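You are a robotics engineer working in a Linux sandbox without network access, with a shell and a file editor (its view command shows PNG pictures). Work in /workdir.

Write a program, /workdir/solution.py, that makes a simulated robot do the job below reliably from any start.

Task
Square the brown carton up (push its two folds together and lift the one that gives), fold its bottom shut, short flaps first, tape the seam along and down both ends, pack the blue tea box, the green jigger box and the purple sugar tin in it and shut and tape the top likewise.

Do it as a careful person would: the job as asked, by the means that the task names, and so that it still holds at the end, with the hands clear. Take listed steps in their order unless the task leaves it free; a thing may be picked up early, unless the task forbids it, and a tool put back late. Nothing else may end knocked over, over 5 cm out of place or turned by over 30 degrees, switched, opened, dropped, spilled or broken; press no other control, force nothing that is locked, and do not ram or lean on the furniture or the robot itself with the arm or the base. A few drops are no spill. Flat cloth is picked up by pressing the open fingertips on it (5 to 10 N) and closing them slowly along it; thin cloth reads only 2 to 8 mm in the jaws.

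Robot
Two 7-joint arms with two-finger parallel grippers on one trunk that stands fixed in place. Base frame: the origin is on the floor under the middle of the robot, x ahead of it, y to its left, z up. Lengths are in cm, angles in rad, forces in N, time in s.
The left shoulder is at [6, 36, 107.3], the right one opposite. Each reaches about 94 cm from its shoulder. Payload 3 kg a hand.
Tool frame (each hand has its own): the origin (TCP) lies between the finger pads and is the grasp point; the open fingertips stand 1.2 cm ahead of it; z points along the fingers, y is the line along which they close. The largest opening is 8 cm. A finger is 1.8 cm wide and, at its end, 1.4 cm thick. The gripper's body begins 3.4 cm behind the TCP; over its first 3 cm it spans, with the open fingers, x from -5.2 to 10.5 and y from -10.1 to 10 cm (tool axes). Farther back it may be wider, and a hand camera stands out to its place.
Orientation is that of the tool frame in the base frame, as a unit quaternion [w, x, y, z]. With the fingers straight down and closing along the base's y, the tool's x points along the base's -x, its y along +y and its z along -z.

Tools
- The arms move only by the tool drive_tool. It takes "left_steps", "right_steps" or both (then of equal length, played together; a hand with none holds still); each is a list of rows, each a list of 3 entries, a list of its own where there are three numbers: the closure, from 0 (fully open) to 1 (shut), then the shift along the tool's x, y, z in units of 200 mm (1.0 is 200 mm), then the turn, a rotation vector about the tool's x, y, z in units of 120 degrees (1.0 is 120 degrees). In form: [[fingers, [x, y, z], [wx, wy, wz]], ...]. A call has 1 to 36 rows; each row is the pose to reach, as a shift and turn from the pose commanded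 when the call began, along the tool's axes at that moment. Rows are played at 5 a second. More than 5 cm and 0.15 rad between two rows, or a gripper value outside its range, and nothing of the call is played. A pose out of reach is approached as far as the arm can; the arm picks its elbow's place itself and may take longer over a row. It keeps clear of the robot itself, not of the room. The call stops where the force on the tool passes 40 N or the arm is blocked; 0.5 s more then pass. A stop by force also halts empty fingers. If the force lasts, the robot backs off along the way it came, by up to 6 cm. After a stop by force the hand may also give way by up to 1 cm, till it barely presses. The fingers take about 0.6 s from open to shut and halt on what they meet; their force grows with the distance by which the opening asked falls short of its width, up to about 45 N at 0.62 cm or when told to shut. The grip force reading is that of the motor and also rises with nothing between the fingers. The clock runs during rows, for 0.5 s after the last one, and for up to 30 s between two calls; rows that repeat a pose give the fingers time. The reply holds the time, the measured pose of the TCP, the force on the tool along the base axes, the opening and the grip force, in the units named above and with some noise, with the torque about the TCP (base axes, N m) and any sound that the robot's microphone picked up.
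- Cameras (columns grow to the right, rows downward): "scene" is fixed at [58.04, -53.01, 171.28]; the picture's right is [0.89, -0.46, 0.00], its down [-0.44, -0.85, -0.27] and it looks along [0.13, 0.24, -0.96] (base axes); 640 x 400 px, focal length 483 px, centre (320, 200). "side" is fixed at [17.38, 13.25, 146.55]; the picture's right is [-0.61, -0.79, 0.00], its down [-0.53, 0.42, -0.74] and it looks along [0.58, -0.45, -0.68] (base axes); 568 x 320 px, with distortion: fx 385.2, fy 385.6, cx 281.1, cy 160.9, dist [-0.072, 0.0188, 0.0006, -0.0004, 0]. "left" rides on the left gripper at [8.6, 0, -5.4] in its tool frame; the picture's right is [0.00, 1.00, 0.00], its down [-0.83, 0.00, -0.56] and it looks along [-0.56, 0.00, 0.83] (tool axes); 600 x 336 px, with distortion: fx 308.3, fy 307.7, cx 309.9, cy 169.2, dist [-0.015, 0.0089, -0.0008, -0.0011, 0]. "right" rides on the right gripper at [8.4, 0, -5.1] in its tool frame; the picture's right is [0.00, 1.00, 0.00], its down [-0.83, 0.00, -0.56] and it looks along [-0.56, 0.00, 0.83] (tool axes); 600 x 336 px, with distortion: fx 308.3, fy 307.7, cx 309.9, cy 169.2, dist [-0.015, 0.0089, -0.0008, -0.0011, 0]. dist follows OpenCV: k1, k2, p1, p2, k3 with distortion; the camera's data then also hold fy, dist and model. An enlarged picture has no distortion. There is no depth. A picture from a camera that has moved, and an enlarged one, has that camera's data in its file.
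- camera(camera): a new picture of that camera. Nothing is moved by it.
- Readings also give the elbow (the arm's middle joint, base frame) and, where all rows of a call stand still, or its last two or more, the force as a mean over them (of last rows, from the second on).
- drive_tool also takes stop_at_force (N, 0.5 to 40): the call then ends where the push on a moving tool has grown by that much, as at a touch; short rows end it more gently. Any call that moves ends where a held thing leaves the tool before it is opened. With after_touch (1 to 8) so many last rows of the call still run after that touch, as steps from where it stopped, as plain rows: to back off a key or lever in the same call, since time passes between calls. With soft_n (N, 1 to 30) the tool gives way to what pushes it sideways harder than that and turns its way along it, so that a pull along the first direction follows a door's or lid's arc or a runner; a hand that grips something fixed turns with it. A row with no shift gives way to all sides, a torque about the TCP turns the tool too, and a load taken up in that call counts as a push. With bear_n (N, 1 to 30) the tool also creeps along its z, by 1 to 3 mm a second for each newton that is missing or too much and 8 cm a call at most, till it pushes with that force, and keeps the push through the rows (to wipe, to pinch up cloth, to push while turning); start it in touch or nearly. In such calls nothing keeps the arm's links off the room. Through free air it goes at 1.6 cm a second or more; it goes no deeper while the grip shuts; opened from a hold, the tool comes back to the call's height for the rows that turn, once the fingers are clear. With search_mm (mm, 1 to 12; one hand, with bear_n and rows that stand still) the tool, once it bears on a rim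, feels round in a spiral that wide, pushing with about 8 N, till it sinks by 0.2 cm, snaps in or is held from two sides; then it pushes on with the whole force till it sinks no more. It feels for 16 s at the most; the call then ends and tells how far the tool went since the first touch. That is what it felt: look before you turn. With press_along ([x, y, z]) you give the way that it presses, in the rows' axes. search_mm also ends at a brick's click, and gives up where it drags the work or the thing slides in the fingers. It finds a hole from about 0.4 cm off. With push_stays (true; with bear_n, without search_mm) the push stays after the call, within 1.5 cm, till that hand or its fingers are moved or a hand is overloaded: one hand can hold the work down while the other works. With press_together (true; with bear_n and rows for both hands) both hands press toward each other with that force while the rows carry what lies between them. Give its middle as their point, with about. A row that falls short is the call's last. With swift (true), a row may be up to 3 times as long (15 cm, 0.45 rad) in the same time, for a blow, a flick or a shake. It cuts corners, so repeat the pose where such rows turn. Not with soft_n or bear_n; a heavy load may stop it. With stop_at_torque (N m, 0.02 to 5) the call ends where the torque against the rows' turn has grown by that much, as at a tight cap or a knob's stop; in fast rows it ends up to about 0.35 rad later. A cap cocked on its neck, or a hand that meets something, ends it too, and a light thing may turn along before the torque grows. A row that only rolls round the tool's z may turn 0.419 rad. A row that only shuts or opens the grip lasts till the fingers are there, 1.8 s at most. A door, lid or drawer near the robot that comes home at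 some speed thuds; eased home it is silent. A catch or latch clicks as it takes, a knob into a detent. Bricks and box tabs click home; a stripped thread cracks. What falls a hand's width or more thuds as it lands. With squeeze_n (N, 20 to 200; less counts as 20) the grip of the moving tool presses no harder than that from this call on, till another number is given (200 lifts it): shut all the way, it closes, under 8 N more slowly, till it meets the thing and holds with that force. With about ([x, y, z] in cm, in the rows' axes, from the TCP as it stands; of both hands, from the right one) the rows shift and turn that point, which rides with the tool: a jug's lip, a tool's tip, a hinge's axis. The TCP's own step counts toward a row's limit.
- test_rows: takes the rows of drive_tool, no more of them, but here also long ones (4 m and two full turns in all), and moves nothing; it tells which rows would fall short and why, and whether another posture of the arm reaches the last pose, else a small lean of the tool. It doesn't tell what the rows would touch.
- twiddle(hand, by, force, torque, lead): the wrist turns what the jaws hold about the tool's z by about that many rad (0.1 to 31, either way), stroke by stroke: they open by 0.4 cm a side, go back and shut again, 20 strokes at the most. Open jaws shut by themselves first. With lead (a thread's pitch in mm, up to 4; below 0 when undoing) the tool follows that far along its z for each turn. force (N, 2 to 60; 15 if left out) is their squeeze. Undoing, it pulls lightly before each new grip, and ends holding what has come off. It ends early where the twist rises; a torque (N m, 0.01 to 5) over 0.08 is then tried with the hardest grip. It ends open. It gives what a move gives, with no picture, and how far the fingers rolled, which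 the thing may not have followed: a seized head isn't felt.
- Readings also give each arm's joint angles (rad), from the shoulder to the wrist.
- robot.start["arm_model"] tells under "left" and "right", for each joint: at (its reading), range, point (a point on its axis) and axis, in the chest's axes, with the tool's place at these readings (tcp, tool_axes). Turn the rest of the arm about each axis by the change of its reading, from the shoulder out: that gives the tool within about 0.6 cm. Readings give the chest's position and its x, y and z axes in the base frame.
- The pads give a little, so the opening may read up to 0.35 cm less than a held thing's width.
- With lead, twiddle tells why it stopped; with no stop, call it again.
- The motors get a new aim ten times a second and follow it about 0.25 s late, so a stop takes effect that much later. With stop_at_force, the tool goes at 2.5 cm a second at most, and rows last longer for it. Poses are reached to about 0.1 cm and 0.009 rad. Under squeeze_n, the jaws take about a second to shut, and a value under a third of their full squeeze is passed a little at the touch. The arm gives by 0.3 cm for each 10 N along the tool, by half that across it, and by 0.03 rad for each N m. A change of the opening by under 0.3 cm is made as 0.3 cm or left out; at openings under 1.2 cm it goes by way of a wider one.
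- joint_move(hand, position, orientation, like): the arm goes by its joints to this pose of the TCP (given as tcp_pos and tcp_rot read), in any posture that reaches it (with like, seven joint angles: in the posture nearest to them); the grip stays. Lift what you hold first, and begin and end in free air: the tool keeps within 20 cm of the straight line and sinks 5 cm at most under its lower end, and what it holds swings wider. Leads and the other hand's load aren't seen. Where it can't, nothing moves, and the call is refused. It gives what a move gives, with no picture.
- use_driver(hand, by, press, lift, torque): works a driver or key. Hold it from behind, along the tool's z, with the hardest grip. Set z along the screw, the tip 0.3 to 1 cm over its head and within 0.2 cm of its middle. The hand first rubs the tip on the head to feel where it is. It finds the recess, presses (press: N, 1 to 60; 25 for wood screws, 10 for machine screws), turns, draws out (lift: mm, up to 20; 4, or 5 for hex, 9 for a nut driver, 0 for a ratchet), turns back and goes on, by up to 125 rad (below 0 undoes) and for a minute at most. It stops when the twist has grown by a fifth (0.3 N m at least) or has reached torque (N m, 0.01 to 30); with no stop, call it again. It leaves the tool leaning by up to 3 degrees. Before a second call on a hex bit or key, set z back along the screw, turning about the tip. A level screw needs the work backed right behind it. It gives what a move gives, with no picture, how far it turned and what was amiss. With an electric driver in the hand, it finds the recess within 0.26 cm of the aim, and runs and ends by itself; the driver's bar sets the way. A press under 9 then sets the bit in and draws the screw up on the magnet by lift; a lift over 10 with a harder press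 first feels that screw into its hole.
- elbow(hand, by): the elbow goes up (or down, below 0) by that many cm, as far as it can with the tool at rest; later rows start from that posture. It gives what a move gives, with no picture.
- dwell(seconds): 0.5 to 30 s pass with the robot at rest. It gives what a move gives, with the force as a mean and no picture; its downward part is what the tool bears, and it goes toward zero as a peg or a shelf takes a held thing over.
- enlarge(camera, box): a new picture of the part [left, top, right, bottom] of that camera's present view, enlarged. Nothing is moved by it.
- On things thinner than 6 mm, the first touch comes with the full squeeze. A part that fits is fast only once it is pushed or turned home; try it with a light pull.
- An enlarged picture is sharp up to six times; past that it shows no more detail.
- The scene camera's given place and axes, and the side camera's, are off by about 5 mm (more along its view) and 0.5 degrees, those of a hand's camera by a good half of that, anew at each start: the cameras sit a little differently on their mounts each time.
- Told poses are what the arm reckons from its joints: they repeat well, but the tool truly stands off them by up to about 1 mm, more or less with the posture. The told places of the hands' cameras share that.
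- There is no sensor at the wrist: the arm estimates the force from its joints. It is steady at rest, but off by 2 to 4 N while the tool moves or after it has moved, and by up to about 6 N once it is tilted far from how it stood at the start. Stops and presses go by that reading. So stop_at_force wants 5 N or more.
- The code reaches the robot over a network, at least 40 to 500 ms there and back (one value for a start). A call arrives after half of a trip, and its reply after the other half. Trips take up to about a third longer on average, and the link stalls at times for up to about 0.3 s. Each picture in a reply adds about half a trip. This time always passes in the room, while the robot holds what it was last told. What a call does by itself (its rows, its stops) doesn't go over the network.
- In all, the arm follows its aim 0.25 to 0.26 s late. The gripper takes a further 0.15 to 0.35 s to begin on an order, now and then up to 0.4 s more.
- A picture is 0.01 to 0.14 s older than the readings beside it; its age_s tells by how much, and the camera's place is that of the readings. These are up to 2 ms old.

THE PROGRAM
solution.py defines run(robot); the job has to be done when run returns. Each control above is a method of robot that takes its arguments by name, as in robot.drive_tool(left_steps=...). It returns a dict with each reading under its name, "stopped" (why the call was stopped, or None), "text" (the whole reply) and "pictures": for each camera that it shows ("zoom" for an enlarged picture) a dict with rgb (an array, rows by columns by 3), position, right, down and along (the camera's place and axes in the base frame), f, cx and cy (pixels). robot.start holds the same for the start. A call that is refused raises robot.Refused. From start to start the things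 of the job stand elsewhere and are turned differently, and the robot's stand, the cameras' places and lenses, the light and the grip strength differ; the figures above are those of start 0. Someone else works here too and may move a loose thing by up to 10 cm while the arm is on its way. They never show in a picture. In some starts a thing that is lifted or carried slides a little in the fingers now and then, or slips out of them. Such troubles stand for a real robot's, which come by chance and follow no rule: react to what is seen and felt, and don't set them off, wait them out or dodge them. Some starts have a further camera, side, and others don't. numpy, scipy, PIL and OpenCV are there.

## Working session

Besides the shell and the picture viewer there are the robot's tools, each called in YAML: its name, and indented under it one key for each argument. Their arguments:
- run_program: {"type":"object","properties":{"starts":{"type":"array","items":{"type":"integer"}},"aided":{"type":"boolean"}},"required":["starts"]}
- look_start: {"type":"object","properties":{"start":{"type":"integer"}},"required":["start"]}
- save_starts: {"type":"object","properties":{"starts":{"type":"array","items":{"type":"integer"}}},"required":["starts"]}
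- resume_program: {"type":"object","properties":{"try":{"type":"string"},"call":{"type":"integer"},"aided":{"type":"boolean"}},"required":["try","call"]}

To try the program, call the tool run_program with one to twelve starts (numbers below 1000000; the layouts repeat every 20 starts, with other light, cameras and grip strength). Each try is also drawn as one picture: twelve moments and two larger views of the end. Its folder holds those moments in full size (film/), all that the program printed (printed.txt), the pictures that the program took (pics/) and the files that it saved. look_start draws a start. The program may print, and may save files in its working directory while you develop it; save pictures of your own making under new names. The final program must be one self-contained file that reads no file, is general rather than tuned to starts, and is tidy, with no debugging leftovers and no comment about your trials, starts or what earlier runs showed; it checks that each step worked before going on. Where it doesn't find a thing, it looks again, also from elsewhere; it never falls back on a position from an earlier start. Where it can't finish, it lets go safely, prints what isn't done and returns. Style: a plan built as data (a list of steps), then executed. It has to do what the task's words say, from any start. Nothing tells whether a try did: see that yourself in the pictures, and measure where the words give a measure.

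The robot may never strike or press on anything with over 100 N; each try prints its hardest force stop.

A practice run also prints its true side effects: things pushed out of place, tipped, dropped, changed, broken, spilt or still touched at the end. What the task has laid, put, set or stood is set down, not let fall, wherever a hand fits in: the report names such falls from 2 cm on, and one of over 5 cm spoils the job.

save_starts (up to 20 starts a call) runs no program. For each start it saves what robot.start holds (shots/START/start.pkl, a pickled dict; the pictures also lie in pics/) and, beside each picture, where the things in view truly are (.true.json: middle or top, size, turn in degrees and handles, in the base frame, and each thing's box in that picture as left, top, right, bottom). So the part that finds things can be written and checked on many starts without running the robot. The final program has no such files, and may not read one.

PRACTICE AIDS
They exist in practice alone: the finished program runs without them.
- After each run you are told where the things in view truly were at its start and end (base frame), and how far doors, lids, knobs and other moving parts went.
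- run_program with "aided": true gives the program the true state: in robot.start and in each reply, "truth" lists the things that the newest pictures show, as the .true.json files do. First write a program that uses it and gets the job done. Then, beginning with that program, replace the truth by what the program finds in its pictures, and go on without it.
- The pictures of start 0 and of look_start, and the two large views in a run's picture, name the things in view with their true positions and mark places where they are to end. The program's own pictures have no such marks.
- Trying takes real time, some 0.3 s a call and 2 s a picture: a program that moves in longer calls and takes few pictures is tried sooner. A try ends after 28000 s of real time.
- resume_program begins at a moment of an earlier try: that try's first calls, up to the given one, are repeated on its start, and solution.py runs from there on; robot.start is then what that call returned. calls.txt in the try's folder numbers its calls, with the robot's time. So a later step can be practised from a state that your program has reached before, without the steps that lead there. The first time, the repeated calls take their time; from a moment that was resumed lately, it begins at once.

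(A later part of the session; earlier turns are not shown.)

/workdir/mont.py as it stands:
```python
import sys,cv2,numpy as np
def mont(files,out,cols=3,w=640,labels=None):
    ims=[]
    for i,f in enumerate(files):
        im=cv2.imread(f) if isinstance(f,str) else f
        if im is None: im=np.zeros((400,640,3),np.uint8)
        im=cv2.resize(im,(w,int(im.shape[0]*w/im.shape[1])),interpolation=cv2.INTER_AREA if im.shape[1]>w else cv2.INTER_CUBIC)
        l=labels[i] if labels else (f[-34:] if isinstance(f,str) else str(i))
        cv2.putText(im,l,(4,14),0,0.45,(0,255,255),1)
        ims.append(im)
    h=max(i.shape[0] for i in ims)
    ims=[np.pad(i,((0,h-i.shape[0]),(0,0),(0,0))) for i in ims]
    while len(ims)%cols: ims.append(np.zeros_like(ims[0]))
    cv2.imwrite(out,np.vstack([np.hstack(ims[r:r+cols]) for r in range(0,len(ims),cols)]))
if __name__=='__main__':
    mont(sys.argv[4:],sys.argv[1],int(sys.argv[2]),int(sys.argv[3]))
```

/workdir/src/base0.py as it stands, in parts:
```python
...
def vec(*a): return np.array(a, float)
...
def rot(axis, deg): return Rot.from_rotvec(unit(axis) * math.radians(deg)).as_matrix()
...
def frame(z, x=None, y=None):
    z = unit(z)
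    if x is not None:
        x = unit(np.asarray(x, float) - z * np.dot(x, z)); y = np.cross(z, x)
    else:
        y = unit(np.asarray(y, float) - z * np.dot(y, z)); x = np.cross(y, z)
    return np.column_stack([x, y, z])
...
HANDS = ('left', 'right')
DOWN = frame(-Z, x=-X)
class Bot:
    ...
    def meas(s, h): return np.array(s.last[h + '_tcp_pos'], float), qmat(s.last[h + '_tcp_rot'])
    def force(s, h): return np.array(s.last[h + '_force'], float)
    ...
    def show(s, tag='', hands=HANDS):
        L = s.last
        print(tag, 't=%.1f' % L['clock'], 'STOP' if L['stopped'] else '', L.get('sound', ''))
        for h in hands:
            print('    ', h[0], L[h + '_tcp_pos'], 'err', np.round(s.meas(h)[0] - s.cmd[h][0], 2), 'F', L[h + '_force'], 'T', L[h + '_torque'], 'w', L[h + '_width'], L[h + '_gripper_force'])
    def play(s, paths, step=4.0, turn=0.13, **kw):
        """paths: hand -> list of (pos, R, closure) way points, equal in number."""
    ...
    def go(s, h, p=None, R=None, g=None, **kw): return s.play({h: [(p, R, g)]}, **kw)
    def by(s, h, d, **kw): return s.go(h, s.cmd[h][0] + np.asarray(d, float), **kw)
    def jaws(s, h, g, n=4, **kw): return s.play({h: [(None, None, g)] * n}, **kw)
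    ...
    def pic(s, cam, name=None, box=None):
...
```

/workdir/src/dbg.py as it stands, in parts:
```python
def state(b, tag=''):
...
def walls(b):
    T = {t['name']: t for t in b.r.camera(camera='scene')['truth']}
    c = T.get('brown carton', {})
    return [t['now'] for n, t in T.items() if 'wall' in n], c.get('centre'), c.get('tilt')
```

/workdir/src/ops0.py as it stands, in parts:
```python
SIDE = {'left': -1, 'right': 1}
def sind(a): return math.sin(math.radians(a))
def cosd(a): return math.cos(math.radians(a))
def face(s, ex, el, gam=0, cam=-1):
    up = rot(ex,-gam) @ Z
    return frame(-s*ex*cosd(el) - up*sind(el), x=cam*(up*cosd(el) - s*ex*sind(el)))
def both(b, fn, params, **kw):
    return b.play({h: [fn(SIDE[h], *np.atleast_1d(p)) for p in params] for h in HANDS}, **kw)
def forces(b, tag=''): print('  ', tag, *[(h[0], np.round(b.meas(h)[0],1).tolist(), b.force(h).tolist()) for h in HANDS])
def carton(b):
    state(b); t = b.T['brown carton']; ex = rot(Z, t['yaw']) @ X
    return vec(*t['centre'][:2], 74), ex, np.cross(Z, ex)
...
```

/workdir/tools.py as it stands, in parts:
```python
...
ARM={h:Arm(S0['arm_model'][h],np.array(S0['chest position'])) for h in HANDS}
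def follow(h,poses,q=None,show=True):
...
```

resume_program:
  try: "runs/022_start7"
  call: 27
  aided: true

```text
start 7: the program ran to its end; ended at 77 s after 32 calls; force stops 0; side effects: none; picture: runs/027_start7/film.png
truly, at the start (base frame, cm): brown carton middle [65.2, -26.4, 74.2], turned -83.0 degrees; blue tea box middle [75.6, -5.8, 76.1], turned 95.0 degrees; brown carton inside top [60.8, -27.0, 80.8], turned -83.0 degrees; green jigger box middle [76.8, 15.2, 76.1], turned 19.0 degrees; purple sugar tin middle [66.3, 5.7, 76.0], turned 93.0 degrees; brown carton left bottom flap middle [56.9, -24.5, 74.8], turned to 0.0 degrees (shut 90.0, open 0.0); brown carton front bottom flap middle [56.9, -27.5, 74.2], turned to 0.0 degrees (shut 90.0, open 0.0); brown carton back bottom flap middle [58.6, -40.4, 75.0], turned to 0.0 degrees (shut 90.0, open 0.0); brown carton left wall middle [64.8, -23.4, 74.8], turned to 2.0 degrees (shut 90.0, open 0.0); brown carton right bottom flap middle [59.4, -43.3, 74.4], turned to -0.0 degrees (shut 90.0, open 0.0); brown carton back wall middle [66.9, -39.3, 75.0], turned to 178.0 degrees (shut 90.0, open 0.0); brown carton right wall middle [67.3, -42.3, 74.4], turned to 2.0 degrees (shut 90.0, open 0.0); brown carton left top flap middle [72.8, -22.4, 74.8], turned to 0.0 degrees (shut 90.0, open 0.0); brown carton front top flap middle [73.5, -25.3, 74.2], turned to 0.0 degrees (shut 90.0, open 0.0); brown carton back top flap middle [75.2, -38.2, 75.0], turned to 0.0 degrees (shut 90.0, open 0.0)
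truly, at the end (base frame, cm): brown carton middle [65.5, -27.8, 74.2], turned -83.0 degrees; blue tea box middle [75.6, -5.8, 76.1], turned 95.0 degrees; green jigger box middle [76.8, 15.2, 76.1], turned 19.0 degrees; purple sugar tin middle [66.3, 5.7, 76.0], turned 93.0 degrees; brown carton left wall middle [64.4, -18.4, 80.9], turned to 87.5 degrees (shut 90.0, open 0.0); brown carton right wall middle [66.8, -37.7, 80.9], turned to 87.5 degrees (shut 90.0, open 0.0); brown carton back wall middle [65.6, -28.3, 87.5], turned to 92.5 degrees (shut 90.0, open 0.0); brown carton left top flap middle [72.3, -17.5, 80.9], turned to 0.0 degrees (shut 90.0, open 0.0); brown carton left bottom flap middle [56.4, -19.4, 80.9], turned to 0.0 degrees (shut 90.0, open 0.0); brown carton right bottom flap middle [58.8, -38.7, 80.8], turned to -0.0 degrees (shut 90.0, open 0.0); brown carton right top flap middle [74.7, -36.7, 80.8], turned to -0.0 degrees (shut 90.0, open 0.0); brown carton back bottom flap middle [57.3, -29.4, 87.5], turned to 0.0 degrees (shut 90.0, open 0.0); brown carton back top flap middle [73.9, -27.3, 87.5], turned to 0.0 degrees (shut 90.0, open 0.0); brown carton front top flap middle [73.9, -26.7, 74.2], turned to 0.0 degrees (shut 90.0, open 0.0); brown carton front bottom flap middle [57.2, -28.8, 74.2], turned to 0.1 degrees (shut 90.0, open 0.0); teal tape gun middle [75.0, -65.1, 76.9], turned 10.0 degrees
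truly, parts that move: brown carton left bottom flap turns from 90 (shut) to 0 (open) degrees: 0 at the start, 0 to 0 on the way, 0 at the end; brown carton front bottom flap turns from 90 (shut) to 0 (open) degrees: 0 at the start, 0 to 0.1 on the way, 0.1 at the end; brown carton back bottom flap turns from 90 (shut) to 0 (open) degrees: 0 at the start, 0 to 0 on the way, 0 at the end; brown carton left wall turns from 90 (shut) to 0 (open) degrees: 2 at the start, 2 to 89.3 on the way, 87.5 at the end; brown carton right bottom flap turns from 90 (shut) to 0 (open) degrees: -0 at the start, -0 to -0 on the way, -0 at the end; brown carton back wall turns from 90 (shut) to 0 (open) degrees: 178 at the start, 90.7 to 178 on the way, 92.5 at the end; brown carton right wall turns from 90 (shut) to 0 (open) degrees: 2 at the start, 2 to 89.3 on the way, 87.5 at the end; brown carton left top flap turns from 90 (shut) to 0 (open) degrees: 0 at the start, 0 to 0 on the way, 0 at the end
==  t=41 bb=0 fb=0 lb=0 rb=-0 bt=0 ft=0 lt=0 rt=-0 bw=91 lw=89 rw=89 | carton [65.4, -28.1, 74.2] -83.0 0 
    ('l', [62.7, -6.3, 99.0], [0.5, 0.9, -0.4]) ('r', [66.4, -36.1, 89.4], [0.5, -2.2, -1.2])
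  stopped: stopped in row 9 (right hand): the force on the tool changed by as much as was asked; the commanded pose now l
    ('l', [62.7, -6.3, 99.0], [0.7, 1.0, -0.2]) ('r', [66.4, -36.1, 89.0], [0.1, -0.2, -1.1])
    ('l', [62.7, -6.3, 99.0], [0.6, 1.1, -0.2]) ('r', [66.5, -36.1, 89.0], [-1.3, -0.5, 2.1])
([90.7, 89.3, 89.3], [65.5, -28.1, 74.2], 0)
    ('l', [62.7, -6.3, 99.0], [0.5, 1.0, -0.1]) ('r', [67.4, -35.9, 89.0], [-2.3, 0.2, 1.5])
([90.9, 89.1, 89.1], [66.1, -28.1, 74.2], 0)
    ('l', [62.7, -6.3, 99.0], [0.4, 1.1, -0.3]) ('r', [66.5, -36.0, 89.0], [2.3, 0.0, 1.1])
([91.2, 88.8, 88.8], [65.6, -28.2, 74.2], 0)
==  t=58 bb=0 fb=0 lb=0 rb=-0 bt=0 ft=0 lt=0 rt=-0 bw=91 lw=89 rw=89 | carton [65.6, -28.2, 74.2] -83.0 0 
   free ('l', [64.0, -15.8, 82.8], [-1.4, 0.3, -0.5]) ('r', [67.0, -40.5, 82.8], [3.2, -0.8, -2.3])
   (45, 8, -0.4, 0.5) ('l', [64.2, -17.0, 82.7], [-2.2, 5.3, -1.5]) ('r', [66.9, -39.4, 82.9], [3.0, -7.9, -2.5])
([88.3, 88.3, 91.7], [65.6, -27.9, 74.2], 0)
    ('l', [64.4, -17.0, 84.8], [-1.2, 6.5, -1.9]) ('r', [66.9, -39.4, 84.9], [3.1, -7.7, -4.7])
([88.1, 88.1, 91.9], [65.5, -27.9, 74.2], 0)
([88.1, 88.1, 91.9], [65.5, -27.9, 74.2], 0)
([88.1, 88.1, 91.9], [65.5, -27.9, 74.2], 0)
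([88.1, 88.1, 91.9], [65.5, -27.9, 74.2], 0)
([88.1, 88.1, 91.9], [65.5, -27.9, 74.2], 0)
    ('l', [64.3, -17.0, 82.8], [-2.1, 4.9, -1.0]) ('r', [67.0, -39.4, 82.9], [3.6, -6.1, -2.1])
==  t=76 bb=0 fb=0 lb=0 rb=-0 bt=0 ft=0 lt=0 rt=-0 bw=92 lw=88 rw=88 | carton [65.5, -27.8, 74.2] -83.0 0
```

```bash
cd /workdir; python3 mont.py v/m.png 2 850 runs/027_start7/sq.png runs/027_start7/sq2.png
```

```text
(no output)
```

View /workdir/v/m.png

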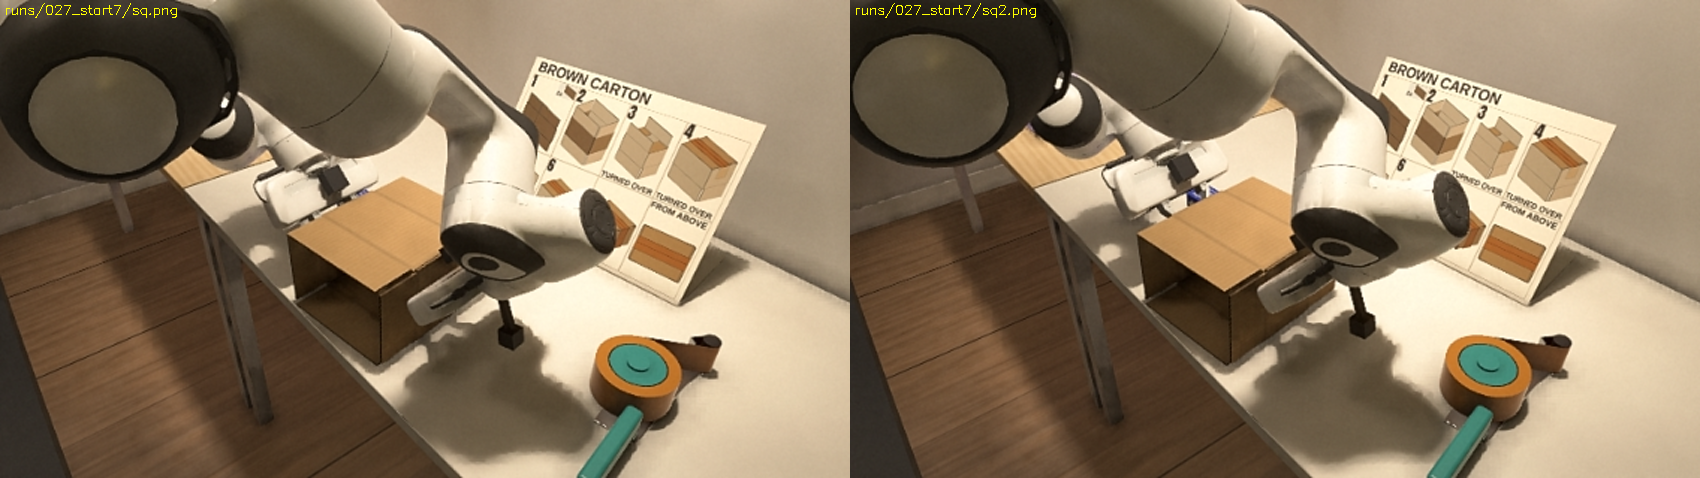

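```bash
cd /workdir; cat > src/e14.py <<'EOF'
def run(robot):
    b = Bot(robot); b.grip = {'left': .35, 'right': .35}
    c, ex, ey = carton(b)
    b.play({'left': [(vec(55,10,105), DOWN, .5)], 'right': [(c+Z*30-ey*10, frame(-Z, x=ex), .6)]})
    def hold(phi, back=0, lift=0, shift=0):
        Q = rot(ex,-phi); mid = c + Z*(11.7*sind(phi)+6.85*cosd(phi)+lift) + ey*shift
        return mid + Q @ (-ey*(9.6+back) + Z*6.67), Q @ frame(ey, x=ex)
    p,R = hold(0, 8)
    b.play({'right': [(p+Z*10, R), (p,R), hold(0)]}); forces(b)
    b.jaws('right', 1, 6, squeeze_n=20); b.show(hands=['right']); state(b,'a')
    def sh(phi): return (11.7*(1-cosd(phi))+6.85*sind(phi))*.5
    for a in (0,30,60):
        b.play({'right': [hold(f, shift=sh(f)) for f in range(a+3,a+31,3)]}); forces(b); state(b,'b%d'%a)
    b.go('right', *hold(90, lift=3, shift=sh(90))); b.last = robot.dwell(seconds=1); forces(b); state(b,'c')
    b.go('right', *hold(90, lift=0, shift=sh(90)), step=.5); b.last = robot.dwell(seconds=1); forces(b); state(b)
    b.jaws('right', .6, 5); b.by('right', Z*8); state(b,'d')
EOF
./mk e14
python3 - <<'EOF'
from tools import *
exec(open('src/ops0.py').read())
c=vec(65.4,-28.1,74); ex=rot(Z,-83)@X; ey=np.cross(Z,ex)
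def hold(phi, back=0, lift=0, shift=0):
    Q = rot(ex,-phi); mid = c + Z*(11.7*sind(phi)+6.85*cosd(phi)+lift) + ey*shift
    return mid + Q @ (-ey*(9.6+back) + Z*6.67), Q @ frame(ey, x=s*ex)
for s in (1,-1):
  p,R=hold(0,8)
  follow('right',[(vec(67,-45,100),frame(-Z,x=ex)),(c+Z*30-ey*10, frame(-Z, x=s*ex)),(p+Z*10,R),(p,R),hold(0),hold(45,shift=4),hold(90,shift=9)]); print()
EOF
```

```text
[ 67. -45. 100.] err 0.00 margin 0.91 [-0.14  0.27 -0.01  1.89  0.    0.97 -1.84] wrist [ 58. -44. 121.]
[ 55.5 -29.3 104. ] err 0.00 margin 0.76 [ 0.02 -0.11  0.11  2.28  0.01  0.97 -1.57] wrist [ 47. -30. 125.]
[ 47.9 -30.2  97.5] err 18.91 margin 0.05 [-0.81 -1.68  2.37  2.99  0.93 -0.53 -0.08] wrist [ 22. -30.  92.]
[ 47.9 -30.2  87.5] err 16.43 margin 0.05 [-0.77 -1.68  2.5   2.99  0.77 -0.53  0.15] wrist [ 20. -31.  90.]
[ 55.9 -29.3  87.5] err 21.21 margin 0.05 [-1.07 -1.68  2.24  2.74  0.64 -0.53  0.11] wrist [ 28. -27.  88.]
[ 67.3 -27.9  98.6] err 21.22 margin 0.05 [-2.6  -0.26  2.59  2.35 -0.68 -0.29 -0.9 ] wrist [ 49. -36. 108.]
[ 81.  -26.2  95.3] err 15.69 margin 0.05 [-2.49 -1.    2.25  1.15  0.75  1.31 -1.87] wrist [ 72. -25. 116.]

[ 67. -45. 100.] err 0.00 margin 0.91 [-0.14  0.27 -0.01  1.89  0.    0.97 -1.84] wrist [ 58. -44. 121.]
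[ 55.5 -29.3 104. ] err 0.00 margin 0.50 [ 0.09 -0.11  0.04  2.28  0.01  0.97  1.58] wrist [ 47. -30. 125.]
[ 47.9 -30.2  97.5] err 23.13 margin 0.05 [-0.77 -1.07  1.97  2.99  1.19 -0.53  2.03] wrist [ 20. -21.  97.]
[ 47.9 -30.2  87.5] err 27.73 margin 0.05 [-0.75 -1.16  2.35  2.99  1.52 -0.53  2.03] wrist [ 16. -23.  91.]
[ 55.9 -29.3  87.5] err 31.10 margin 0.05 [-1.29 -1.68  2.27  2.32  1.54 -0.53  2.03] wrist [ 35. -19.  79.]
[ 67.3 -27.9  98.6] err 22.81 margin 0.05 [-2.7  -0.24  2.73  2.38 -0.46 -0.28  2.03] wrist [ 48. -34. 108.]
[ 81.  -26.2  95.3] err 14.70 margin 0.05 [-2.47 -1.02  2.2   1.15  0.79  1.33  1.26] wrist [ 72. -25. 116.]
```

```bash
cd /workdir; python3 - <<'EOF'
from tools import *
exec(open('src/ops0.py').read())
A=ARM['right']; print(np.round(A.lo,2),np.round(A.hi,2)); print(np.round(A.pt,1)); print(np.round(A.ax,2)); print(A.tcp)
c=vec(65.4,-28.1,74); ex=rot(Z,-83)@X; ey=np.cross(Z,ex)
def hold(phi, beta, back=0, lift=0, shift=0):
    Q = rot(ex,-phi); mid = c + Z*(11.7*sind(phi)+6.85*cosd(phi)+lift) + ey*shift
    H = mid + Q @ (-ey*5.09 + Z*6.67); d = rot(ex,-phi-beta) @ ey
    return H - d*(4.8+back), frame(d, x=s*ex)
for s in (1,):
 for be in (45,35):
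  p,R=hold(0,be,6)
  follow('right',[(vec(67,-45,100),frame(-Z,x=ex)),(p+Z*10,R),(p,R),hold(0,be),hold(45,25,shift=4),hold(90,0,shift=9)]); print()
EOF
```

```text
[-2.86 -1.73 -2.86  0.1  -2.86 -0.58 -3.65] [2.86 1.73 2.86 3.04 2.86 3.12 2.08]
[[  6.  -36.  107.3]
 [  6.  -36.  107.3]
 [  4.3 -36.  138.9]
 [ 12.6 -35.9 139.3]
 [ 50.1 -35.5 127.6]
 [ 50.1 -35.5 127.6]
 [ 58.8 -35.4 116.9]]
[[ 0.    0.    1.  ]
 [-0.02  1.    0.  ]
 [-0.05 -0.    1.  ]
 [-0.01  1.    0.  ]
 [ 0.87  0.01 -0.49]
 [-0.01  1.   -0.  ]
 [ 0.   -0.   -1.  ]]
[ 58.86 -35.42 106.91]
[ 67. -45. 100.] err 0.00 margin 0.91 [-0.14  0.27 -0.01  1.89  0.    0.97 -1.84] wrist [ 58. -44. 121.]
[ 52.8 -29.7 105.2] err 0.00 margin 0.20 [ 0.17 -0.34  0.08  2.84  0.44 -0.16 -1.9 ] wrist [ 32. -29. 114.]
[ 52.8 -29.7  95.2] err 0.19 margin 0.05 [ 0.59  0.02 -0.45  2.87  0.02 -0.53 -1.57] wrist [ 32. -32. 104.]
[ 57.  -29.1  90.9] err 1.85 margin 0.05 [ 0.21  0.22 -0.08  2.71 -0.   -0.53 -1.55] wrist [ 37. -32. 101.]
[ 68.8 -27.7  99.9] err 0.00 margin 0.25 [ 0.16  0.2  -0.03  2.12  0.01  0.47 -1.56] wrist [ 54. -30. 116.]
[ 81.  -26.2  95.6] err 0.00 margin 0.94 [ 0.15  0.79 -0.02  1.18  0.02  1.17 -1.57] wrist [ 72. -27. 116.]

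[ 67. -45. 100.] err 0.00 margin 0.91 [-0.14  0.27 -0.01  1.89  0.    0.97 -1.84] wrist [ 58. -44. 121.]
[ 51.6 -29.8 103.7] err 0.20 margin 0.05 [ 0.25 -0.24 -0.08  2.95  0.11 -0.53 -1.65] wrist [ 30. -32. 109.]
[ 51.6 -29.8  93.7] err 7.55 margin 0.05 [-0.35 -0.04  0.5   2.9   0.01 -0.53 -1.55] wrist [ 31. -32. 105.]
[ 56.4 -29.2  90.3] err 8.61 margin 0.05 [ 0.28  0.19 -0.13  2.71  0.02 -0.53 -1.55] wrist [ 37. -31. 102.]
[ 68.8 -27.7  99.9] err 2.36 margin 0.05 [ 0.15  0.2  -0.02  2.12  0.    0.47 -1.56] wrist [ 54. -30. 116.]
[ 81.  -26.2  95.6] err 0.00 margin 0.94 [ 0.14  0.79 -0.01  1.18  0.01  1.17 -1.57] wrist [ 72. -27. 116.]
```

```bash
cd /workdir; cat > src/e15.py <<'EOF'
def run(robot):
    b = Bot(robot)
    c, ex, ey = carton(b)
    def where(tag):
        t = [t for t in robot.camera(camera='side')['truth'] if t['name']=='brown carton'][0]; print(tag, t['centre'], t['yaw'], np.round(b.meas('right')[0],1), b.force('right'), b.last['right_torque'])
    m = c + ex*6.5
    b.play({'right': [(m+Z*15, frame(-Z,y=ex*np.sign(ex[1])), 0), (m+Z*3,)]}); b.by('right', -Z*1.5, step=.1, stop_at_force=6); where('touch')
    for dz, st in ((.3,.4),(0,2),(.3,.4)):
        b.by('right', -Z*dz); where('press')
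        b.by('right', X*4, step=st); where('drag %g'%st)
        b.by('right', -X*4, step=st); where('back')
    b.go('right', None, rot(Z,-20) @ b.cmd['right'][1], turn=.05); where('turn')
    b.by('right', Z*10)
EOF
./mk e15
```

```text
(no output)
```

run_program:
  starts: [7]
  aided: true

```text
start 7: the program ran to its end; ended at 31 s after 26 calls; force stops 0; side effects: none; picture: runs/028_start7/film.png
truly, at the start (base frame, cm): brown carton middle [65.2, -26.4, 74.2], turned -83.0 degrees; blue tea box middle [75.6, -5.8, 76.1], turned 95.0 degrees; brown carton inside top [60.8, -27.0, 80.8], turned -83.0 degrees; green jigger box middle [76.8, 15.2, 76.1], turned 19.0 degrees; purple sugar tin middle [66.3, 5.7, 76.0], turned 93.0 degrees; brown carton left bottom flap middle [56.9, -24.5, 74.8], turned to 0.0 degrees (shut 90.0, open 0.0); brown carton front bottom flap middle [56.9, -27.5, 74.2], turned to 0.0 degrees (shut 90.0, open 0.0); brown carton back bottom flap middle [58.6, -40.4, 75.0], turned to 0.0 degrees (shut 90.0, open 0.0); brown carton left wall middle [64.8, -23.4, 74.8], turned to 2.0 degrees (shut 90.0, open 0.0); brown carton right bottom flap middle [59.4, -43.3, 74.4], turned to -0.0 degrees (shut 90.0, open 0.0); brown carton back wall middle [66.9, -39.3, 75.0], turned to 178.0 degrees (shut 90.0, open 0.0); brown carton right wall middle [67.3, -42.3, 74.4], turned to 2.0 degrees (shut 90.0, open 0.0); brown carton left top flap middle [72.8, -22.4, 74.8], turned to 0.0 degrees (shut 90.0, open 0.0); brown carton front top flap middle [73.5, -25.3, 74.2], turned to 0.0 degrees (shut 90.0, open 0.0); brown carton back top flap middle [75.2, -38.2, 75.0], turned to 0.0 degrees (shut 90.0, open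 0.0)
truly, at the end (base frame, cm): brown carton middle [66.6, -26.4, 74.2], turned -90.0 degrees; blue tea box middle [75.6, -5.8, 76.1], turned 95.0 degrees; brown carton inside top [62.1, -26.4, 80.8], turned -90.0 degrees; green jigger box middle [76.8, 15.2, 76.1], turned 19.0 degrees; purple sugar tin middle [66.3, 5.7, 76.0], turned 93.0 degrees; brown carton back wall middle [66.5, -39.4, 75.0], turned to 178.0 degrees (shut 90.0, open 0.0); brown carton left wall middle [66.6, -23.4, 74.8], turned to 2.0 degrees (shut 90.0, open 0.0); brown carton back bottom flap middle [58.1, -39.3, 75.0], turned to 0.0 degrees (shut 90.0, open 0.0); brown carton right wall middle [66.4, -42.4, 74.4], turned to 2.0 degrees (shut 90.0, open 0.0); brown carton front bottom flap middle [58.2, -26.3, 74.2], turned to 0.0 degrees (shut 90.0, open 0.0); brown carton back top flap middle [74.8, -39.4, 75.0], turned to 0.0 degrees (shut 90.0, open 0.0); brown carton front top flap middle [74.9, -26.5, 74.2], turned to 0.0 degrees (shut 90.0, open 0.0); brown carton left bottom flap middle [58.6, -23.3, 74.8], turned to 0.0 degrees (shut 90.0, open 0.0); brown carton right bottom flap middle [58.4, -42.3, 74.4], turned to -0.0 degrees (shut 90.0, open 0.0); brown carton left top flap middle [74.6, -23.4, 74.8], turned to 0.0 degrees (shut 90.0, open 0.0); brown carton right top flap middle [74.4, -42.5, 74.4], turned to -0.0 degrees (shut 90.0, open 0.0)
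truly, parts that move: brown carton left bottom flap turns from 90 (shut) to 0 (open) degrees: 0 at the start, 0 to 0 on the way, 0 at the end; brown carton front bottom flap turns from 90 (shut) to 0 (open) degrees: 0 at the start, 0 to 0 on the way, 0 at the end; brown carton back bottom flap turns from 90 (shut) to 0 (open) degrees: 0 at the start, 0 to 0 on the way, 0 at the end; brown carton left wall turns from 90 (shut) to 0 (open) degrees: 2 at the start, 2 to 2 on the way, 2 at the end; brown carton right bottom flap turns from 90 (shut) to 0 (open) degrees: -0 at the start, -0 to -0 on the way, -0 at the end; brown carton back wall turns from 90 (shut) to 0 (open) degrees: 178 at the start, 178 to 178 on the way, 178 at the end; brown carton right wall turns from 90 (shut) to 0 (open) degrees: 2 at the start, 2 to 2 on the way, 2 at the end; brown carton left top flap turns from 90 (shut) to 0 (open) degrees: 0 at the start, 0 to 0 on the way, 0 at the end
==  t=0 bb=0 fb=0 lb=0 rb=-0 bt=0 ft=0 lt=0 bw=178 lw=2 rw=2 | carton [65.2, -26.4, 74.2] -83.0 0 
  stopped: stopped in row 10 (right hand): the force on the tool changed by as much as was asked; the commanded pose now 
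touch [65.3, -26.4, 74.2] -83.0 [ 66.  -32.8  76.5] [0.2 0.3 0.1] [0.12, -0.04, -0.03]
press [65.3, -26.4, 74.2] -83.0 [ 66.  -32.8  76.4] [-2.   0.2  5.3] [-0.05, -0.03, -0.07]
drag 0.4 [69.0, -26.4, 74.2] -82.0 [ 70.  -32.8  76.4] [-1.1  0.8  4.7] [-0.25, -0.08, -0.2]
back [65.5, -26.4, 74.2] -83.0 [ 66.1 -32.8  76.4] [ 3.7 -1.2  2.4] [0.0, 0.03, 0.09]
press [65.5, -26.4, 74.2] -83.0 [ 66.1 -32.8  76.4] [ 3.4 -1.1  2.9] [-0.02, 0.02, 0.08]
drag 2 [69.2, -26.4, 74.2] -83.0 [ 70.  -32.8  76.4] [-0.2  0.6  2.9] [-0.25, 0.05, -0.12]
back [65.7, -26.4, 74.2] -83.0 [ 66.2 -32.8  76.4] [4.9 0.2 2.7] [-0.04, 0.16, 0.04]
press [65.7, -26.4, 74.2] -83.0 [ 66.2 -32.8  76.4] [2.8 0.2 9.2] [-0.09, 0.2, 0.06]
drag 0.4 [69.6, -26.4, 74.2] -84.0 [ 70.1 -32.8  76.4] [-3.9 -0.9 10. ] [-0.17, -0.1, -0.24]
back [66.0, -26.4, 74.2] -83.0 [ 66.4 -32.8  76.4] [ 5.2 -0.6  8.5] [-0.18, 0.21, 0.02]
turn [66.6, -26.4, 74.2] -90.0 [ 66.2 -32.8  76.4] [ 2.  -1.6  9.1] [-0.09, 0.07, 0.02]
```

```bash
cd /workdir
python3 - <<'EOF'
from tools import *
exec(open('src/ops0.py').read())
c=vec(65.4,-28.1,74); ex=rot(Z,-83)@X; ey=np.cross(Z,ex)
def grip(s, gap, z, el, gam, y=0,cam=1):
    R = face(s, ex, el, gam,cam); up = rot(ex,-gam) @ Z
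    return c + Z*z + y*ey + s*ex*(9.85+gap+1.24*cosd(el)+.9*abs(sind(el))) + up*1.24*sind(el), R
for h in HANDS:
  s=SIDE[h]
  follow(h,[grip(s,5,22,70,0),grip(s,2,14,30,0),grip(s,0,10,0,0)]); print()
EOF
```

```text
[ 63.4 -12.1  97.2] err 0.00 margin 0.08 [ 0.93  0.63 -0.34  1.52  0.6   0.85  2.  ] wrist [ 54.  -3. 115.]
[ 63.8 -14.8  88.6] err 0.00 margin 0.22 [0.62 0.76 0.03 1.59 1.66 0.67 0.95] wrist [ 55.  -0. 103.]
[ 64.  -17.1  84. ] err 0.00 margin 0.69 [0.36 1.04 0.29 1.47 1.98 1.03 0.46] wrist [58.  3. 92.]

[ 67.4 -44.1  97.2] err 0.00 margin 0.93 [-0.07  0.39 -0.16  1.8   0.43  1.12  1.  ] wrist [ 60. -48. 118.]
[ 67.  -41.4  88.6] err 0.00 margin 1.00 [-0.32  0.73 -0.03  1.6   0.9   1.52  0.7 ] wrist [ 63. -57. 105.]
[ 66.8 -39.1  84. ] err 0.00 margin 0.65 [-0.47  1.08  0.11  1.36  1.09  1.85  0.66] wrist [ 64. -60.  91.]
```

```bash
cd /workdir; cat > src/e16.py <<'EOF'
def run(robot):
    b = Bot(robot); b.grip = {'left': .35, 'right': .35}
    c, ex, ey = carton(b)
    def grip(s, gap, z, el, gam, y=0):
        R = face(s, ex, el, gam, 1); up = rot(ex,-gam) @ Z
        return c + Z*z + y*ey + s*ex*(9.85+gap+1.24*cosd(el)+.9*abs(sind(el))) + up*1.24*sind(el), R
    both(b, grip, [(8,28,60,0), (3,14,30,0)])
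    for el, z, g, cl in ((0,8.5,-.4,.35),(15,8.5,-.4,.35)):
        b.grip = {'left': cl, 'right': cl}
        both(b, grip, [(1,z,el,0)]*3); forces(b,'free'); both(b, grip, [(g,z,el,0)], step=.2); forces(b,(el,z,g,cl)); print(walls(b))
        both(b, grip, [(g,z+3,el,0)], step=1); forces(b)
        for k in range(2): print(walls(b)); b.last = robot.dwell(seconds=2)
        forces(b); b.pic('side','sq%d'%el)
        both(b, grip, [(g,z,el,0)], step=.4); forces(b); both(b, grip, [(1,z,el,0)], step=.5)
    both(b, grip, [(5,22,40,0)]); c, ex, ey = carton(b)
EOF
./mk e16
```

```text
(no output)
```

resume_program:
  try: "runs/022_start7"
  call: 27
  aided: true

```text
start 7: the program ran to its end; ended at 86 s after 28 calls; force stops 0; side effects: none; picture: runs/029_start7/film.png
truly, at the start (base frame, cm): brown carton middle [65.2, -26.4, 74.2], turned -83.0 degrees; blue tea box middle [75.6, -5.8, 76.1], turned 95.0 degrees; brown carton inside top [60.8, -27.0, 80.8], turned -83.0 degrees; green jigger box middle [76.8, 15.2, 76.1], turned 19.0 degrees; purple sugar tin middle [66.3, 5.7, 76.0], turned 93.0 degrees; brown carton left bottom flap middle [56.9, -24.5, 74.8], turned to 0.0 degrees (shut 90.0, open 0.0); brown carton front bottom flap middle [56.9, -27.5, 74.2], turned to 0.0 degrees (shut 90.0, open 0.0); brown carton back bottom flap middle [58.6, -40.4, 75.0], turned to 0.0 degrees (shut 90.0, open 0.0); brown carton left wall middle [64.8, -23.4, 74.8], turned to 2.0 degrees (shut 90.0, open 0.0); brown carton right bottom flap middle [59.4, -43.3, 74.4], turned to -0.0 degrees (shut 90.0, open 0.0); brown carton back wall middle [66.9, -39.3, 75.0], turned to 178.0 degrees (shut 90.0, open 0.0); brown carton right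 wall middle [67.3, -42.3, 74.4], turned to 2.0 degrees (shut 90.0, open 0.0); brown carton left top flap middle [72.8, -22.4, 74.8], turned to 0.0 degrees (shut 90.0, open 0.0); brown carton front top flap middle [73.5, -25.3, 74.2], turned to 0.0 degrees (shut 90.0, open 0.0); brown carton back top flap middle [75.2, -38.2, 75.0], turned to 0.0 degrees (shut 90.0, open 0.0)
truly, at the end (base frame, cm): brown carton middle [65.5, -28.0, 74.2], turned -83.0 degrees; blue tea box middle [75.6, -5.8, 76.1], turned 95.0 degrees; green jigger box middle [76.8, 15.2, 76.1], turned 19.0 degrees; purple sugar tin middle [66.3, 5.7, 76.0], turned 93.0 degrees; brown carton right wall middle [66.6, -37.7, 80.9], turned to 89.3 degrees (shut 90.0, open 0.0); brown carton left wall middle [64.3, -18.5, 80.9], turned to 89.3 degrees (shut 90.0, open 0.0); brown carton back wall middle [65.5, -28.2, 87.5], turned to 90.7 degrees (shut 90.0, open 0.0); brown carton right bottom flap middle [58.7, -38.7, 80.8], turned to -0.0 degrees (shut 90.0, open 0.0); brown carton right top flap middle [74.6, -36.7, 80.8], turned to -0.0 degrees (shut 90.0, open 0.0); brown carton left top flap middle [72.2, -17.5, 80.9], turned to 0.0 degrees (shut 90.0, open 0.0); brown carton left bottom flap middle [56.4, -19.4, 80.9], turned to 0.0 degrees (shut 90.0, open 0.0); brown carton back bottom flap middle [57.2, -29.2, 87.5], turned to 0.0 degrees (shut 90.0, open 0.0); brown carton back top flap middle [73.8, -27.1, 87.5], turned to 0.0 degrees (shut 90.0, open 0.0); brown carton front top flap middle [73.8, -27.0, 74.2], turned to 0.0 degrees (shut 90.0, open 0.0); brown carton front bottom flap middle [57.1, -29.0, 74.2], turned to 0.0 degrees (shut 90.0, open 0.0); teal tape gun middle [75.0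, -65.1, 76.9], turned 10.0 degrees
truly, parts that move: brown carton left bottom flap turns from 90 (shut) to 0 (open) degrees: 0 at the start, 0 to 0 on the way, 0 at the end; brown carton front bottom flap turns from 90 (shut) to 0 (open) degrees: 0 at the start, 0 to 0 on the way, 0 at the end; brown carton back bottom flap turns from 90 (shut) to 0 (open) degrees: 0 at the start, 0 to 0 on the way, 0 at the end; brown carton left wall turns from 90 (shut) to 0 (open) degrees: 2 at the start, 2 to 89.6 on the way, 89.3 at the end; brown carton right bottom flap turns from 90 (shut) to 0 (open) degrees: -0 at the start, -0 to -0 on the way, -0 at the end; brown carton back wall turns from 90 (shut) to 0 (open) degrees: 178 at the start, 90.5 to 178 on the way, 90.7 at the end; brown carton right wall turns from 90 (shut) to 0 (open) degrees: 2 at the start, 2 to 89.5 on the way, 89.3 at the end; brown carton left top flap turns from 90 (shut) to 0 (open) degrees: 0 at the start, 0 to 0 on the way, 0 at the end
==  t=41 bb=0 fb=0 lb=0 rb=-0 bt=0 ft=0 lt=0 rt=-0 bw=91 lw=89 rw=89 | carton [65.4, -28.1, 74.2] -83.0 0 
   free ('l', [63.9, -16.1, 82.5], [-2.8, -0.1, -2.3]) ('r', [66.9, -40.2, 82.5], [1.6, -3.0, -3.9])
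   (0, 8.5, -0.4, 0.35) ('l', [64.1, -17.2, 82.5], [-3.8, 6.7, -0.2]) ('r', [66.8, -39.1, 82.5], [2.3, -7.8, -7.1])
([89.5, 89.5, 90.5], [65.5, -28.1, 74.2], 0)
    ('l', [64.1, -17.2, 85.3], [-2.9, 6.9, -3.5]) ('r', [66.8, -39.1, 85.5], [2.1, -9.1, -6.5])
([89.1, 89.1, 90.9], [65.5, -28.1, 77.1], 1)
([89.1, 89.1, 90.9], [65.5, -28.1, 77.1], 1)
    ('l', [64.1, -17.2, 85.3], [-3.0, 7.0, -3.2]) ('r', [66.8, -39.0, 85.5], [2.1, -8.9, -6.3])
    ('l', [64.1, -17.2, 82.5], [-5.0, 9.1, 1.0]) ('r', [66.8, -39.1, 82.5], [2.8, -10.3, -5.1])
   free ('l', [64.0, -15.9, 82.8], [-1.0, 0.4, -1.4]) ('r', [66.9, -40.3, 82.8], [2.9, -1.0, -3.9])
   (15, 8.5, -0.4, 0.35) ('l', [64.2, -17.0, 82.8], [-3.0, 6.6, -1.3]) ('r', [66.8, -39.2, 82.8], [1.6, -9.1, -2.0])
([89.3, 89.3, 90.7], [65.5, -28.0, 74.2], 0)
    ('l', [64.1, -17.0, 85.7], [-3.1, 5.6, -3.2]) ('r', [66.9, -39.2, 85.8], [3.8, -7.9, -3.1])
([89.3, 89.3, 90.7], [65.5, -28.0, 77.1], 0)
([89.3, 89.3, 90.7], [65.5, -28.0, 77.1], 0)
    ('l', [64.1, -17.0, 85.7], [-3.1, 5.8, -3.1]) ('r', [66.8, -39.2, 85.8], [4.0, -9.2, -4.5])
    ('l', [64.1, -17.0, 82.8], [-3.3, 6.2, -0.4]) ('r', [66.9, -39.3, 82.8], [3.6, -7.6, -0.8])
==  t=85 bb=0 fb=0 lb=0 rb=-0 bt=0 ft=0 lt=0 rt=-0 bw=91 lw=89 rw=89 | carton [65.5, -28.0, 74.2] -83.0 0
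```

```bash
cd /workdir
python3 - <<'EOF'
from tools import *
exec(open('src/ops0.py').read())
c=vec(68,-26,74); ex=rot(Z,-90)@X; ey=np.cross(Z,ex)
def grip(s, gap, z, el, gam, y=0,cam=1):
    R = face(s, ex, el, gam,cam); up = rot(ex,-gam) @ Z
    return c + Z*z + y*ey + s*ex*(9.85+gap+1.24*cosd(el)+.9*abs(sind(el))) + up*1.24*sind(el), R
for h in HANDS:
  s=SIDE[h]; print(np.round(ARM[h].lo,2),np.round(ARM[h].hi,2))
  q=follow(h,[grip(s,5,22,50,0),grip(s,2,14,30,0),grip(s,0,8,0,0)])
  follow(h,[grip(s,0,14,0,45),grip(s,0,12,0,90)],q); follow(h,[grip(s,0,14,0,-45),grip(s,0,12,0,-90)],q); print()
EOF
```

```text
[-2.86 -1.73 -2.86  0.1  -2.86 -0.58 -3.65] [2.86 1.73 2.86 3.04 2.86 3.12 2.08]
[68.  -9.7 96.9] err 0.00 margin 0.53 [0.54 0.66 0.01 1.5  0.87 0.79 1.54] wrist [ 59.   3. 113.]
[ 68.  -12.6  88.6] err 0.00 margin 0.69 [0.38 0.87 0.23 1.44 1.31 0.74 1.06] wrist [ 60.   3. 103.]
[ 68.  -14.9  82. ] err 0.00 margin 0.49 [0.21 1.24 0.44 1.22 1.59 1.02 0.63] wrist [63.  6. 89.]
[ 68.  -14.9  88. ] err 0.00 margin 0.51 [0.17 1.1  0.48 1.33 1.6  0.99 1.45] wrist [63.  6. 95.]
[ 68.  -14.9  86. ] err 14.41 margin 0.05 [0.13 1.01 0.46 1.4  1.79 1.03 2.03] wrist [63.  9. 98.]
[ 68.  -14.9  88. ] err 0.00 margin 0.51 [ 0.18  1.1   0.47  1.33  1.61  1.   -0.12] wrist [63.  6. 95.]
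[ 68.  -14.9  86. ] err 0.00 margin 0.58 [ 0.18  1.14  0.47  1.3   1.59  1.   -0.92] wrist [63.  6. 93.]

[-2.86 -1.73 -2.86  0.1  -2.86 -0.58 -3.65] [2.86 1.73 2.86 3.04 2.86 3.12 2.08]
[ 68.  -42.3  96.9] err 0.00 margin 0.95 [-0.15  0.46 -0.15  1.75  0.76  1.29  0.92] wrist [ 61. -52. 116.]
[ 68.  -39.4  88.6] err 0.00 margin 1.04 [-0.27  0.69 -0.06  1.69  1.02  1.41  0.72] wrist [ 62. -54. 105.]
[ 68.  -37.1  82. ] err 0.00 margin 0.66 [-0.43  1.07  0.09  1.44  1.21  1.74  0.62] wrist [ 63. -58.  89.]
[ 68.  -37.1  88. ] err 0.00 margin 0.64 [-0.39  0.93  0.02  1.54  1.27  1.79  1.43] wrist [ 63. -58.  95.]
[ 68.  -37.1  86. ] err 12.31 margin 0.05 [ 0.24  1.04 -0.8   1.55  1.73  2.18  2.03] wrist [ 64. -56. 100.]
[ 68.  -37.1  88. ] err 0.00 margin 0.68 [-0.49  0.93  0.16  1.54  1.18  1.72 -0.12] wrist [ 63. -58.  95.]
[ 68.  -37.1  86. ] err 0.00 margin 0.74 [-0.53  0.98  0.22  1.52  1.14  1.68 -0.91] wrist [ 63. -58.  93.]
```

```bash
cd /workdir; cat >> src/ops0.py <<'EOF'
def stand_up(b, c, ex, ey, dest=None):
    dest = c if dest is None else dest
    def grip(s, gap, phi=0, h=6.85, k=0, el=0):
        R = face(s, ex, el, phi-18, 1)
        return c + (dest-c)*k + Z*h + rot(ex,-phi) @ (-ey*1.5+Z*1.2) + s*ex*(9.85+gap+1.24), R
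    b.grip = {'left': .35, 'right': .35}
    both(b, grip, [(8,18,26,0,55), (3,0,12,0,25), (1,)]); both(b, grip, [(-.45,)], step=.25); forces(b)
    both(b, grip, [(-.45,0,10)] + [(-.45,a,min(15,10+a/6),a/90) for a in range(6,91,6)] + [(-.45,90,12.3,1)], step=2); forces(b)
    both(b, grip, [(-.45,90,11.7,1)], step=.2); forces(b); both(b, grip, [(1,90,11.7,1)], step=.3)
    both(b, grip, [(5,90,13,1), (8,18,24,1,35)])
def tip_on(hinge, d, n, r, R, gap=0):
    """TCP with the fingertip's nearest corner at r along d from the hinge, on the side n."""
    k = np.clip(-(R[:,0] @ n) * 6, -1, 1)
    return hinge + d*r + n*(.18+gap) - R @ vec(.9*k, 0, 1.24), R
EOF
cat > src/e17.py <<'EOF'
def run(robot):
    b = Bot(robot); b.grip = {'left': .35, 'right': .35}
    c, ex, ey = carton(b)
    dest = vec(68,-26,74)
    stand_up(b, c, ex, ey, dest); T = state(b,'a')
    for n,t in T.items():
        if 'carton' in n: print(n[12:], t.get('centre'), t.get('pivot'), t.get('axis'), t.get('yaw'), t.get('tilt'))
EOF
./mk e17
```

```text
(no output)
```

resume_program:
  try: "runs/022_start7"
  call: 27
  aided: true

```text
start 7: the program ran to its end; ended at 64 s after 10 calls; force stops 0; side effects: none; picture: runs/030_start7/film.png
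truly, at the start (base frame, cm): brown carton middle [65.2, -26.4, 74.2], turned -83.0 degrees; blue tea box middle [75.6, -5.8, 76.1], turned 95.0 degrees; brown carton inside top [60.8, -27.0, 80.8], turned -83.0 degrees; green jigger box middle [76.8, 15.2, 76.1], turned 19.0 degrees; purple sugar tin middle [66.3, 5.7, 76.0], turned 93.0 degrees; brown carton left bottom flap middle [56.9, -24.5, 74.8], turned to 0.0 degrees (shut 90.0, open 0.0); brown carton front bottom flap middle [56.9, -27.5, 74.2], turned to 0.0 degrees (shut 90.0, open 0.0); brown carton back bottom flap middle [58.6, -40.4, 75.0], turned to 0.0 degrees (shut 90.0, open 0.0); brown carton left wall middle [64.8, -23.4, 74.8], turned to 2.0 degrees (shut 90.0, open 0.0); brown carton right bottom flap middle [59.4, -43.3, 74.4], turned to -0.0 degrees (shut 90.0, open 0.0); brown carton back wall middle [66.9, -39.3, 75.0], turned to 178.0 degrees (shut 90.0, open 0.0); brown carton right wall middle [67.3, -42.3, 74.4], turned to 2.0 degrees (shut 90.0, open 0.0); brown carton left top flap middle [72.8, -22.4, 74.8], turned to 0.0 degrees (shut 90.0, open 0.0); brown carton front top flap middle [73.5, -25.3, 74.2], turned to 0.0 degrees (shut 90.0, open 0.0); brown carton back top flap middle [75.2, -38.2, 75.0], turned to 0.0 degrees (shut 90.0, open 0.0)
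truly, at the end (base frame, cm): brown carton middle [61.4, -26.8, 85.6], turned -83.0 degrees; blue tea box middle [75.6, -5.8, 76.1], turned 95.0 degrees; brown carton inside top [68.1, -26.0, 90.1], turned -83.0 degrees; green jigger box middle [76.8, 15.2, 76.1], turned 19.0 degrees; purple sugar tin middle [66.3, 5.7, 76.0], turned 93.0 degrees; brown carton left bottom flap middle [66.9, -16.4, 93.6], turned to 0.0 degrees (shut 90.0, open 0.0); brown carton right bottom flap middle [69.2, -35.6, 93.6], turned to 0.0 degrees (shut 90.0, open 0.0); brown carton right wall middle [69.2, -35.6, 85.6], turned to 90.2 degrees (shut 90.0, open 0.0); brown carton left wall middle [66.9, -16.4, 85.6], turned to 90.2 degrees (shut 90.0, open 0.0); brown carton front bottom flap middle [61.4, -26.8, 94.0], turned to 0.0 degrees (shut 90.0, open 0.0); brown carton back bottom flap middle [74.7, -25.2, 94.0], turned to 0.0 degrees (shut 90.0, open 0.0); brown carton right top flap middle [69.2, -35.6, 77.7], turned to -0.0 degrees (shut 90.0, open 0.0); brown carton left top flap middle [66.9, -16.4, 77.7], turned to 0.0 degrees (shut 90.0, open 0.0); brown carton back wall middle [74.7, -25.2, 85.6], turned to 89.8 degrees (shut 90.0, open 0.0); brown carton front top flap middle [61.4, -26.8, 77.3], turned to 0.0 degrees (shut 90.0, open 0.0); brown carton back top flap middle [74.7, -25.2, 77.3], turned to 0.2 degrees (shut 90.0, open 0.0)
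truly, parts that move: brown carton left bottom flap turns from 90 (shut) to 0 (open) degrees: 0 at the start, 0 to 0 on the way, 0 at the end; brown carton front bottom flap turns from 90 (shut) to 0 (open) degrees: 0 at the start, 0 to 0 on the way, 0 at the end; brown carton back bottom flap turns from 90 (shut) to 0 (open) degrees: 0 at the start, 0 to 0 on the way, 0 at the end; brown carton left wall turns from 90 (shut) to 0 (open) degrees: 2 at the start, 2 to 90.7 on the way, 90.2 at the end; brown carton right bottom flap turns from 90 (shut) to 0 (open) degrees: -0 at the start, -0 to -0 on the way, 0 at the end; brown carton back wall turns from 90 (shut) to 0 (open) degrees: 178 at the start, 89.3 to 178 on the way, 89.8 at the end; brown carton right wall turns from 90 (shut) to 0 (open) degrees: 2 at the start, 2 to 90.7 on the way, 90.2 at the end; brown carton left top flap turns from 90 (shut) to 0 (open) degrees: 0 at the start, 0 to 0 on the way, 0 at the end
==  t=41 bb=0 fb=0 lb=0 rb=-0 bt=0 ft=0 lt=0 rt=-0 bw=91 lw=89 rw=89 | carton [65.4, -28.1, 74.2] -83.0 0 
    ('l', [62.7, -17.4, 82.1], [-4.6, 7.3, -0.3]) ('r', [65.3, -39.2, 82.0], [3.5, -10.1, -3.9])
    ('l', [68.0, -14.9, 87.7], [-3.3, 7.3, -2.7]) ('r', [70.5, -36.8, 87.8], [3.4, -9.1, -5.7])
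    ('l', [68.0, -14.9, 87.2], [-2.9, 7.4, -2.5]) ('r', [70.6, -36.8, 87.2], [2.1, -8.4, -2.3])
== a t=63 bb=0 fb=0 lb=0 rb=0 bt=0 ft=0 lt=0 rt=-0 bw=90 lw=90 rw=90 | carton [61.4, -26.8, 85.6] -83.0 90 
 [61.4, -26.8, 85.6] None None -83.0 90
 inside None None None -83.0 None
 left bottom flap [66.9, -16.4, 93.6] [66.9, -16.4, 90.3] [0.99, 0.12, 0.0] None None
 right bottom flap [69.2, -35.6, 93.6] [69.2, -35.6, 90.3] [-0.99, -0.12, 0.0] None None
 right wall [69.2, -35.6, 85.6] [62.7, -36.2, 85.6] [0.0, 0.0, 1.0] None None
 left wall [66.9, -16.4, 85.6] [73.4, -15.8, 85.6] [0.0, 0.0, 1.0] None None
 front bottom flap [61.4, -26.8, 94.0] [61.4, -26.8, 90.7] [-0.12, 0.99, 0.0] None None
 back bottom flap [74.7, -25.2, 94.0] [74.7, -25.2, 90.7] [0.12, -0.99, 0.0] None None
 right top flap [69.2, -35.6, 77.7] [69.2, -35.6, 81.0] [0.99, 0.12, 0.0] None None
 left top flap [66.9, -16.4, 77.7] [66.9, -16.4, 81.0] [-0.99, -0.12, 0.0] None None
 back wall [74.7, -25.2, 85.6] [75.6, -34.6, 85.6] [0.0, 0.0, 1.0] None None
 front top flap [61.4, -26.8, 77.3] [61.4, -26.8, 80.6] [0.12, -0.99, 0.0] None None
 back top flap [74.7, -25.2, 77.3] [74.7, -25.2, 80.6] [-0.12, 0.99, 0.0] None None
```

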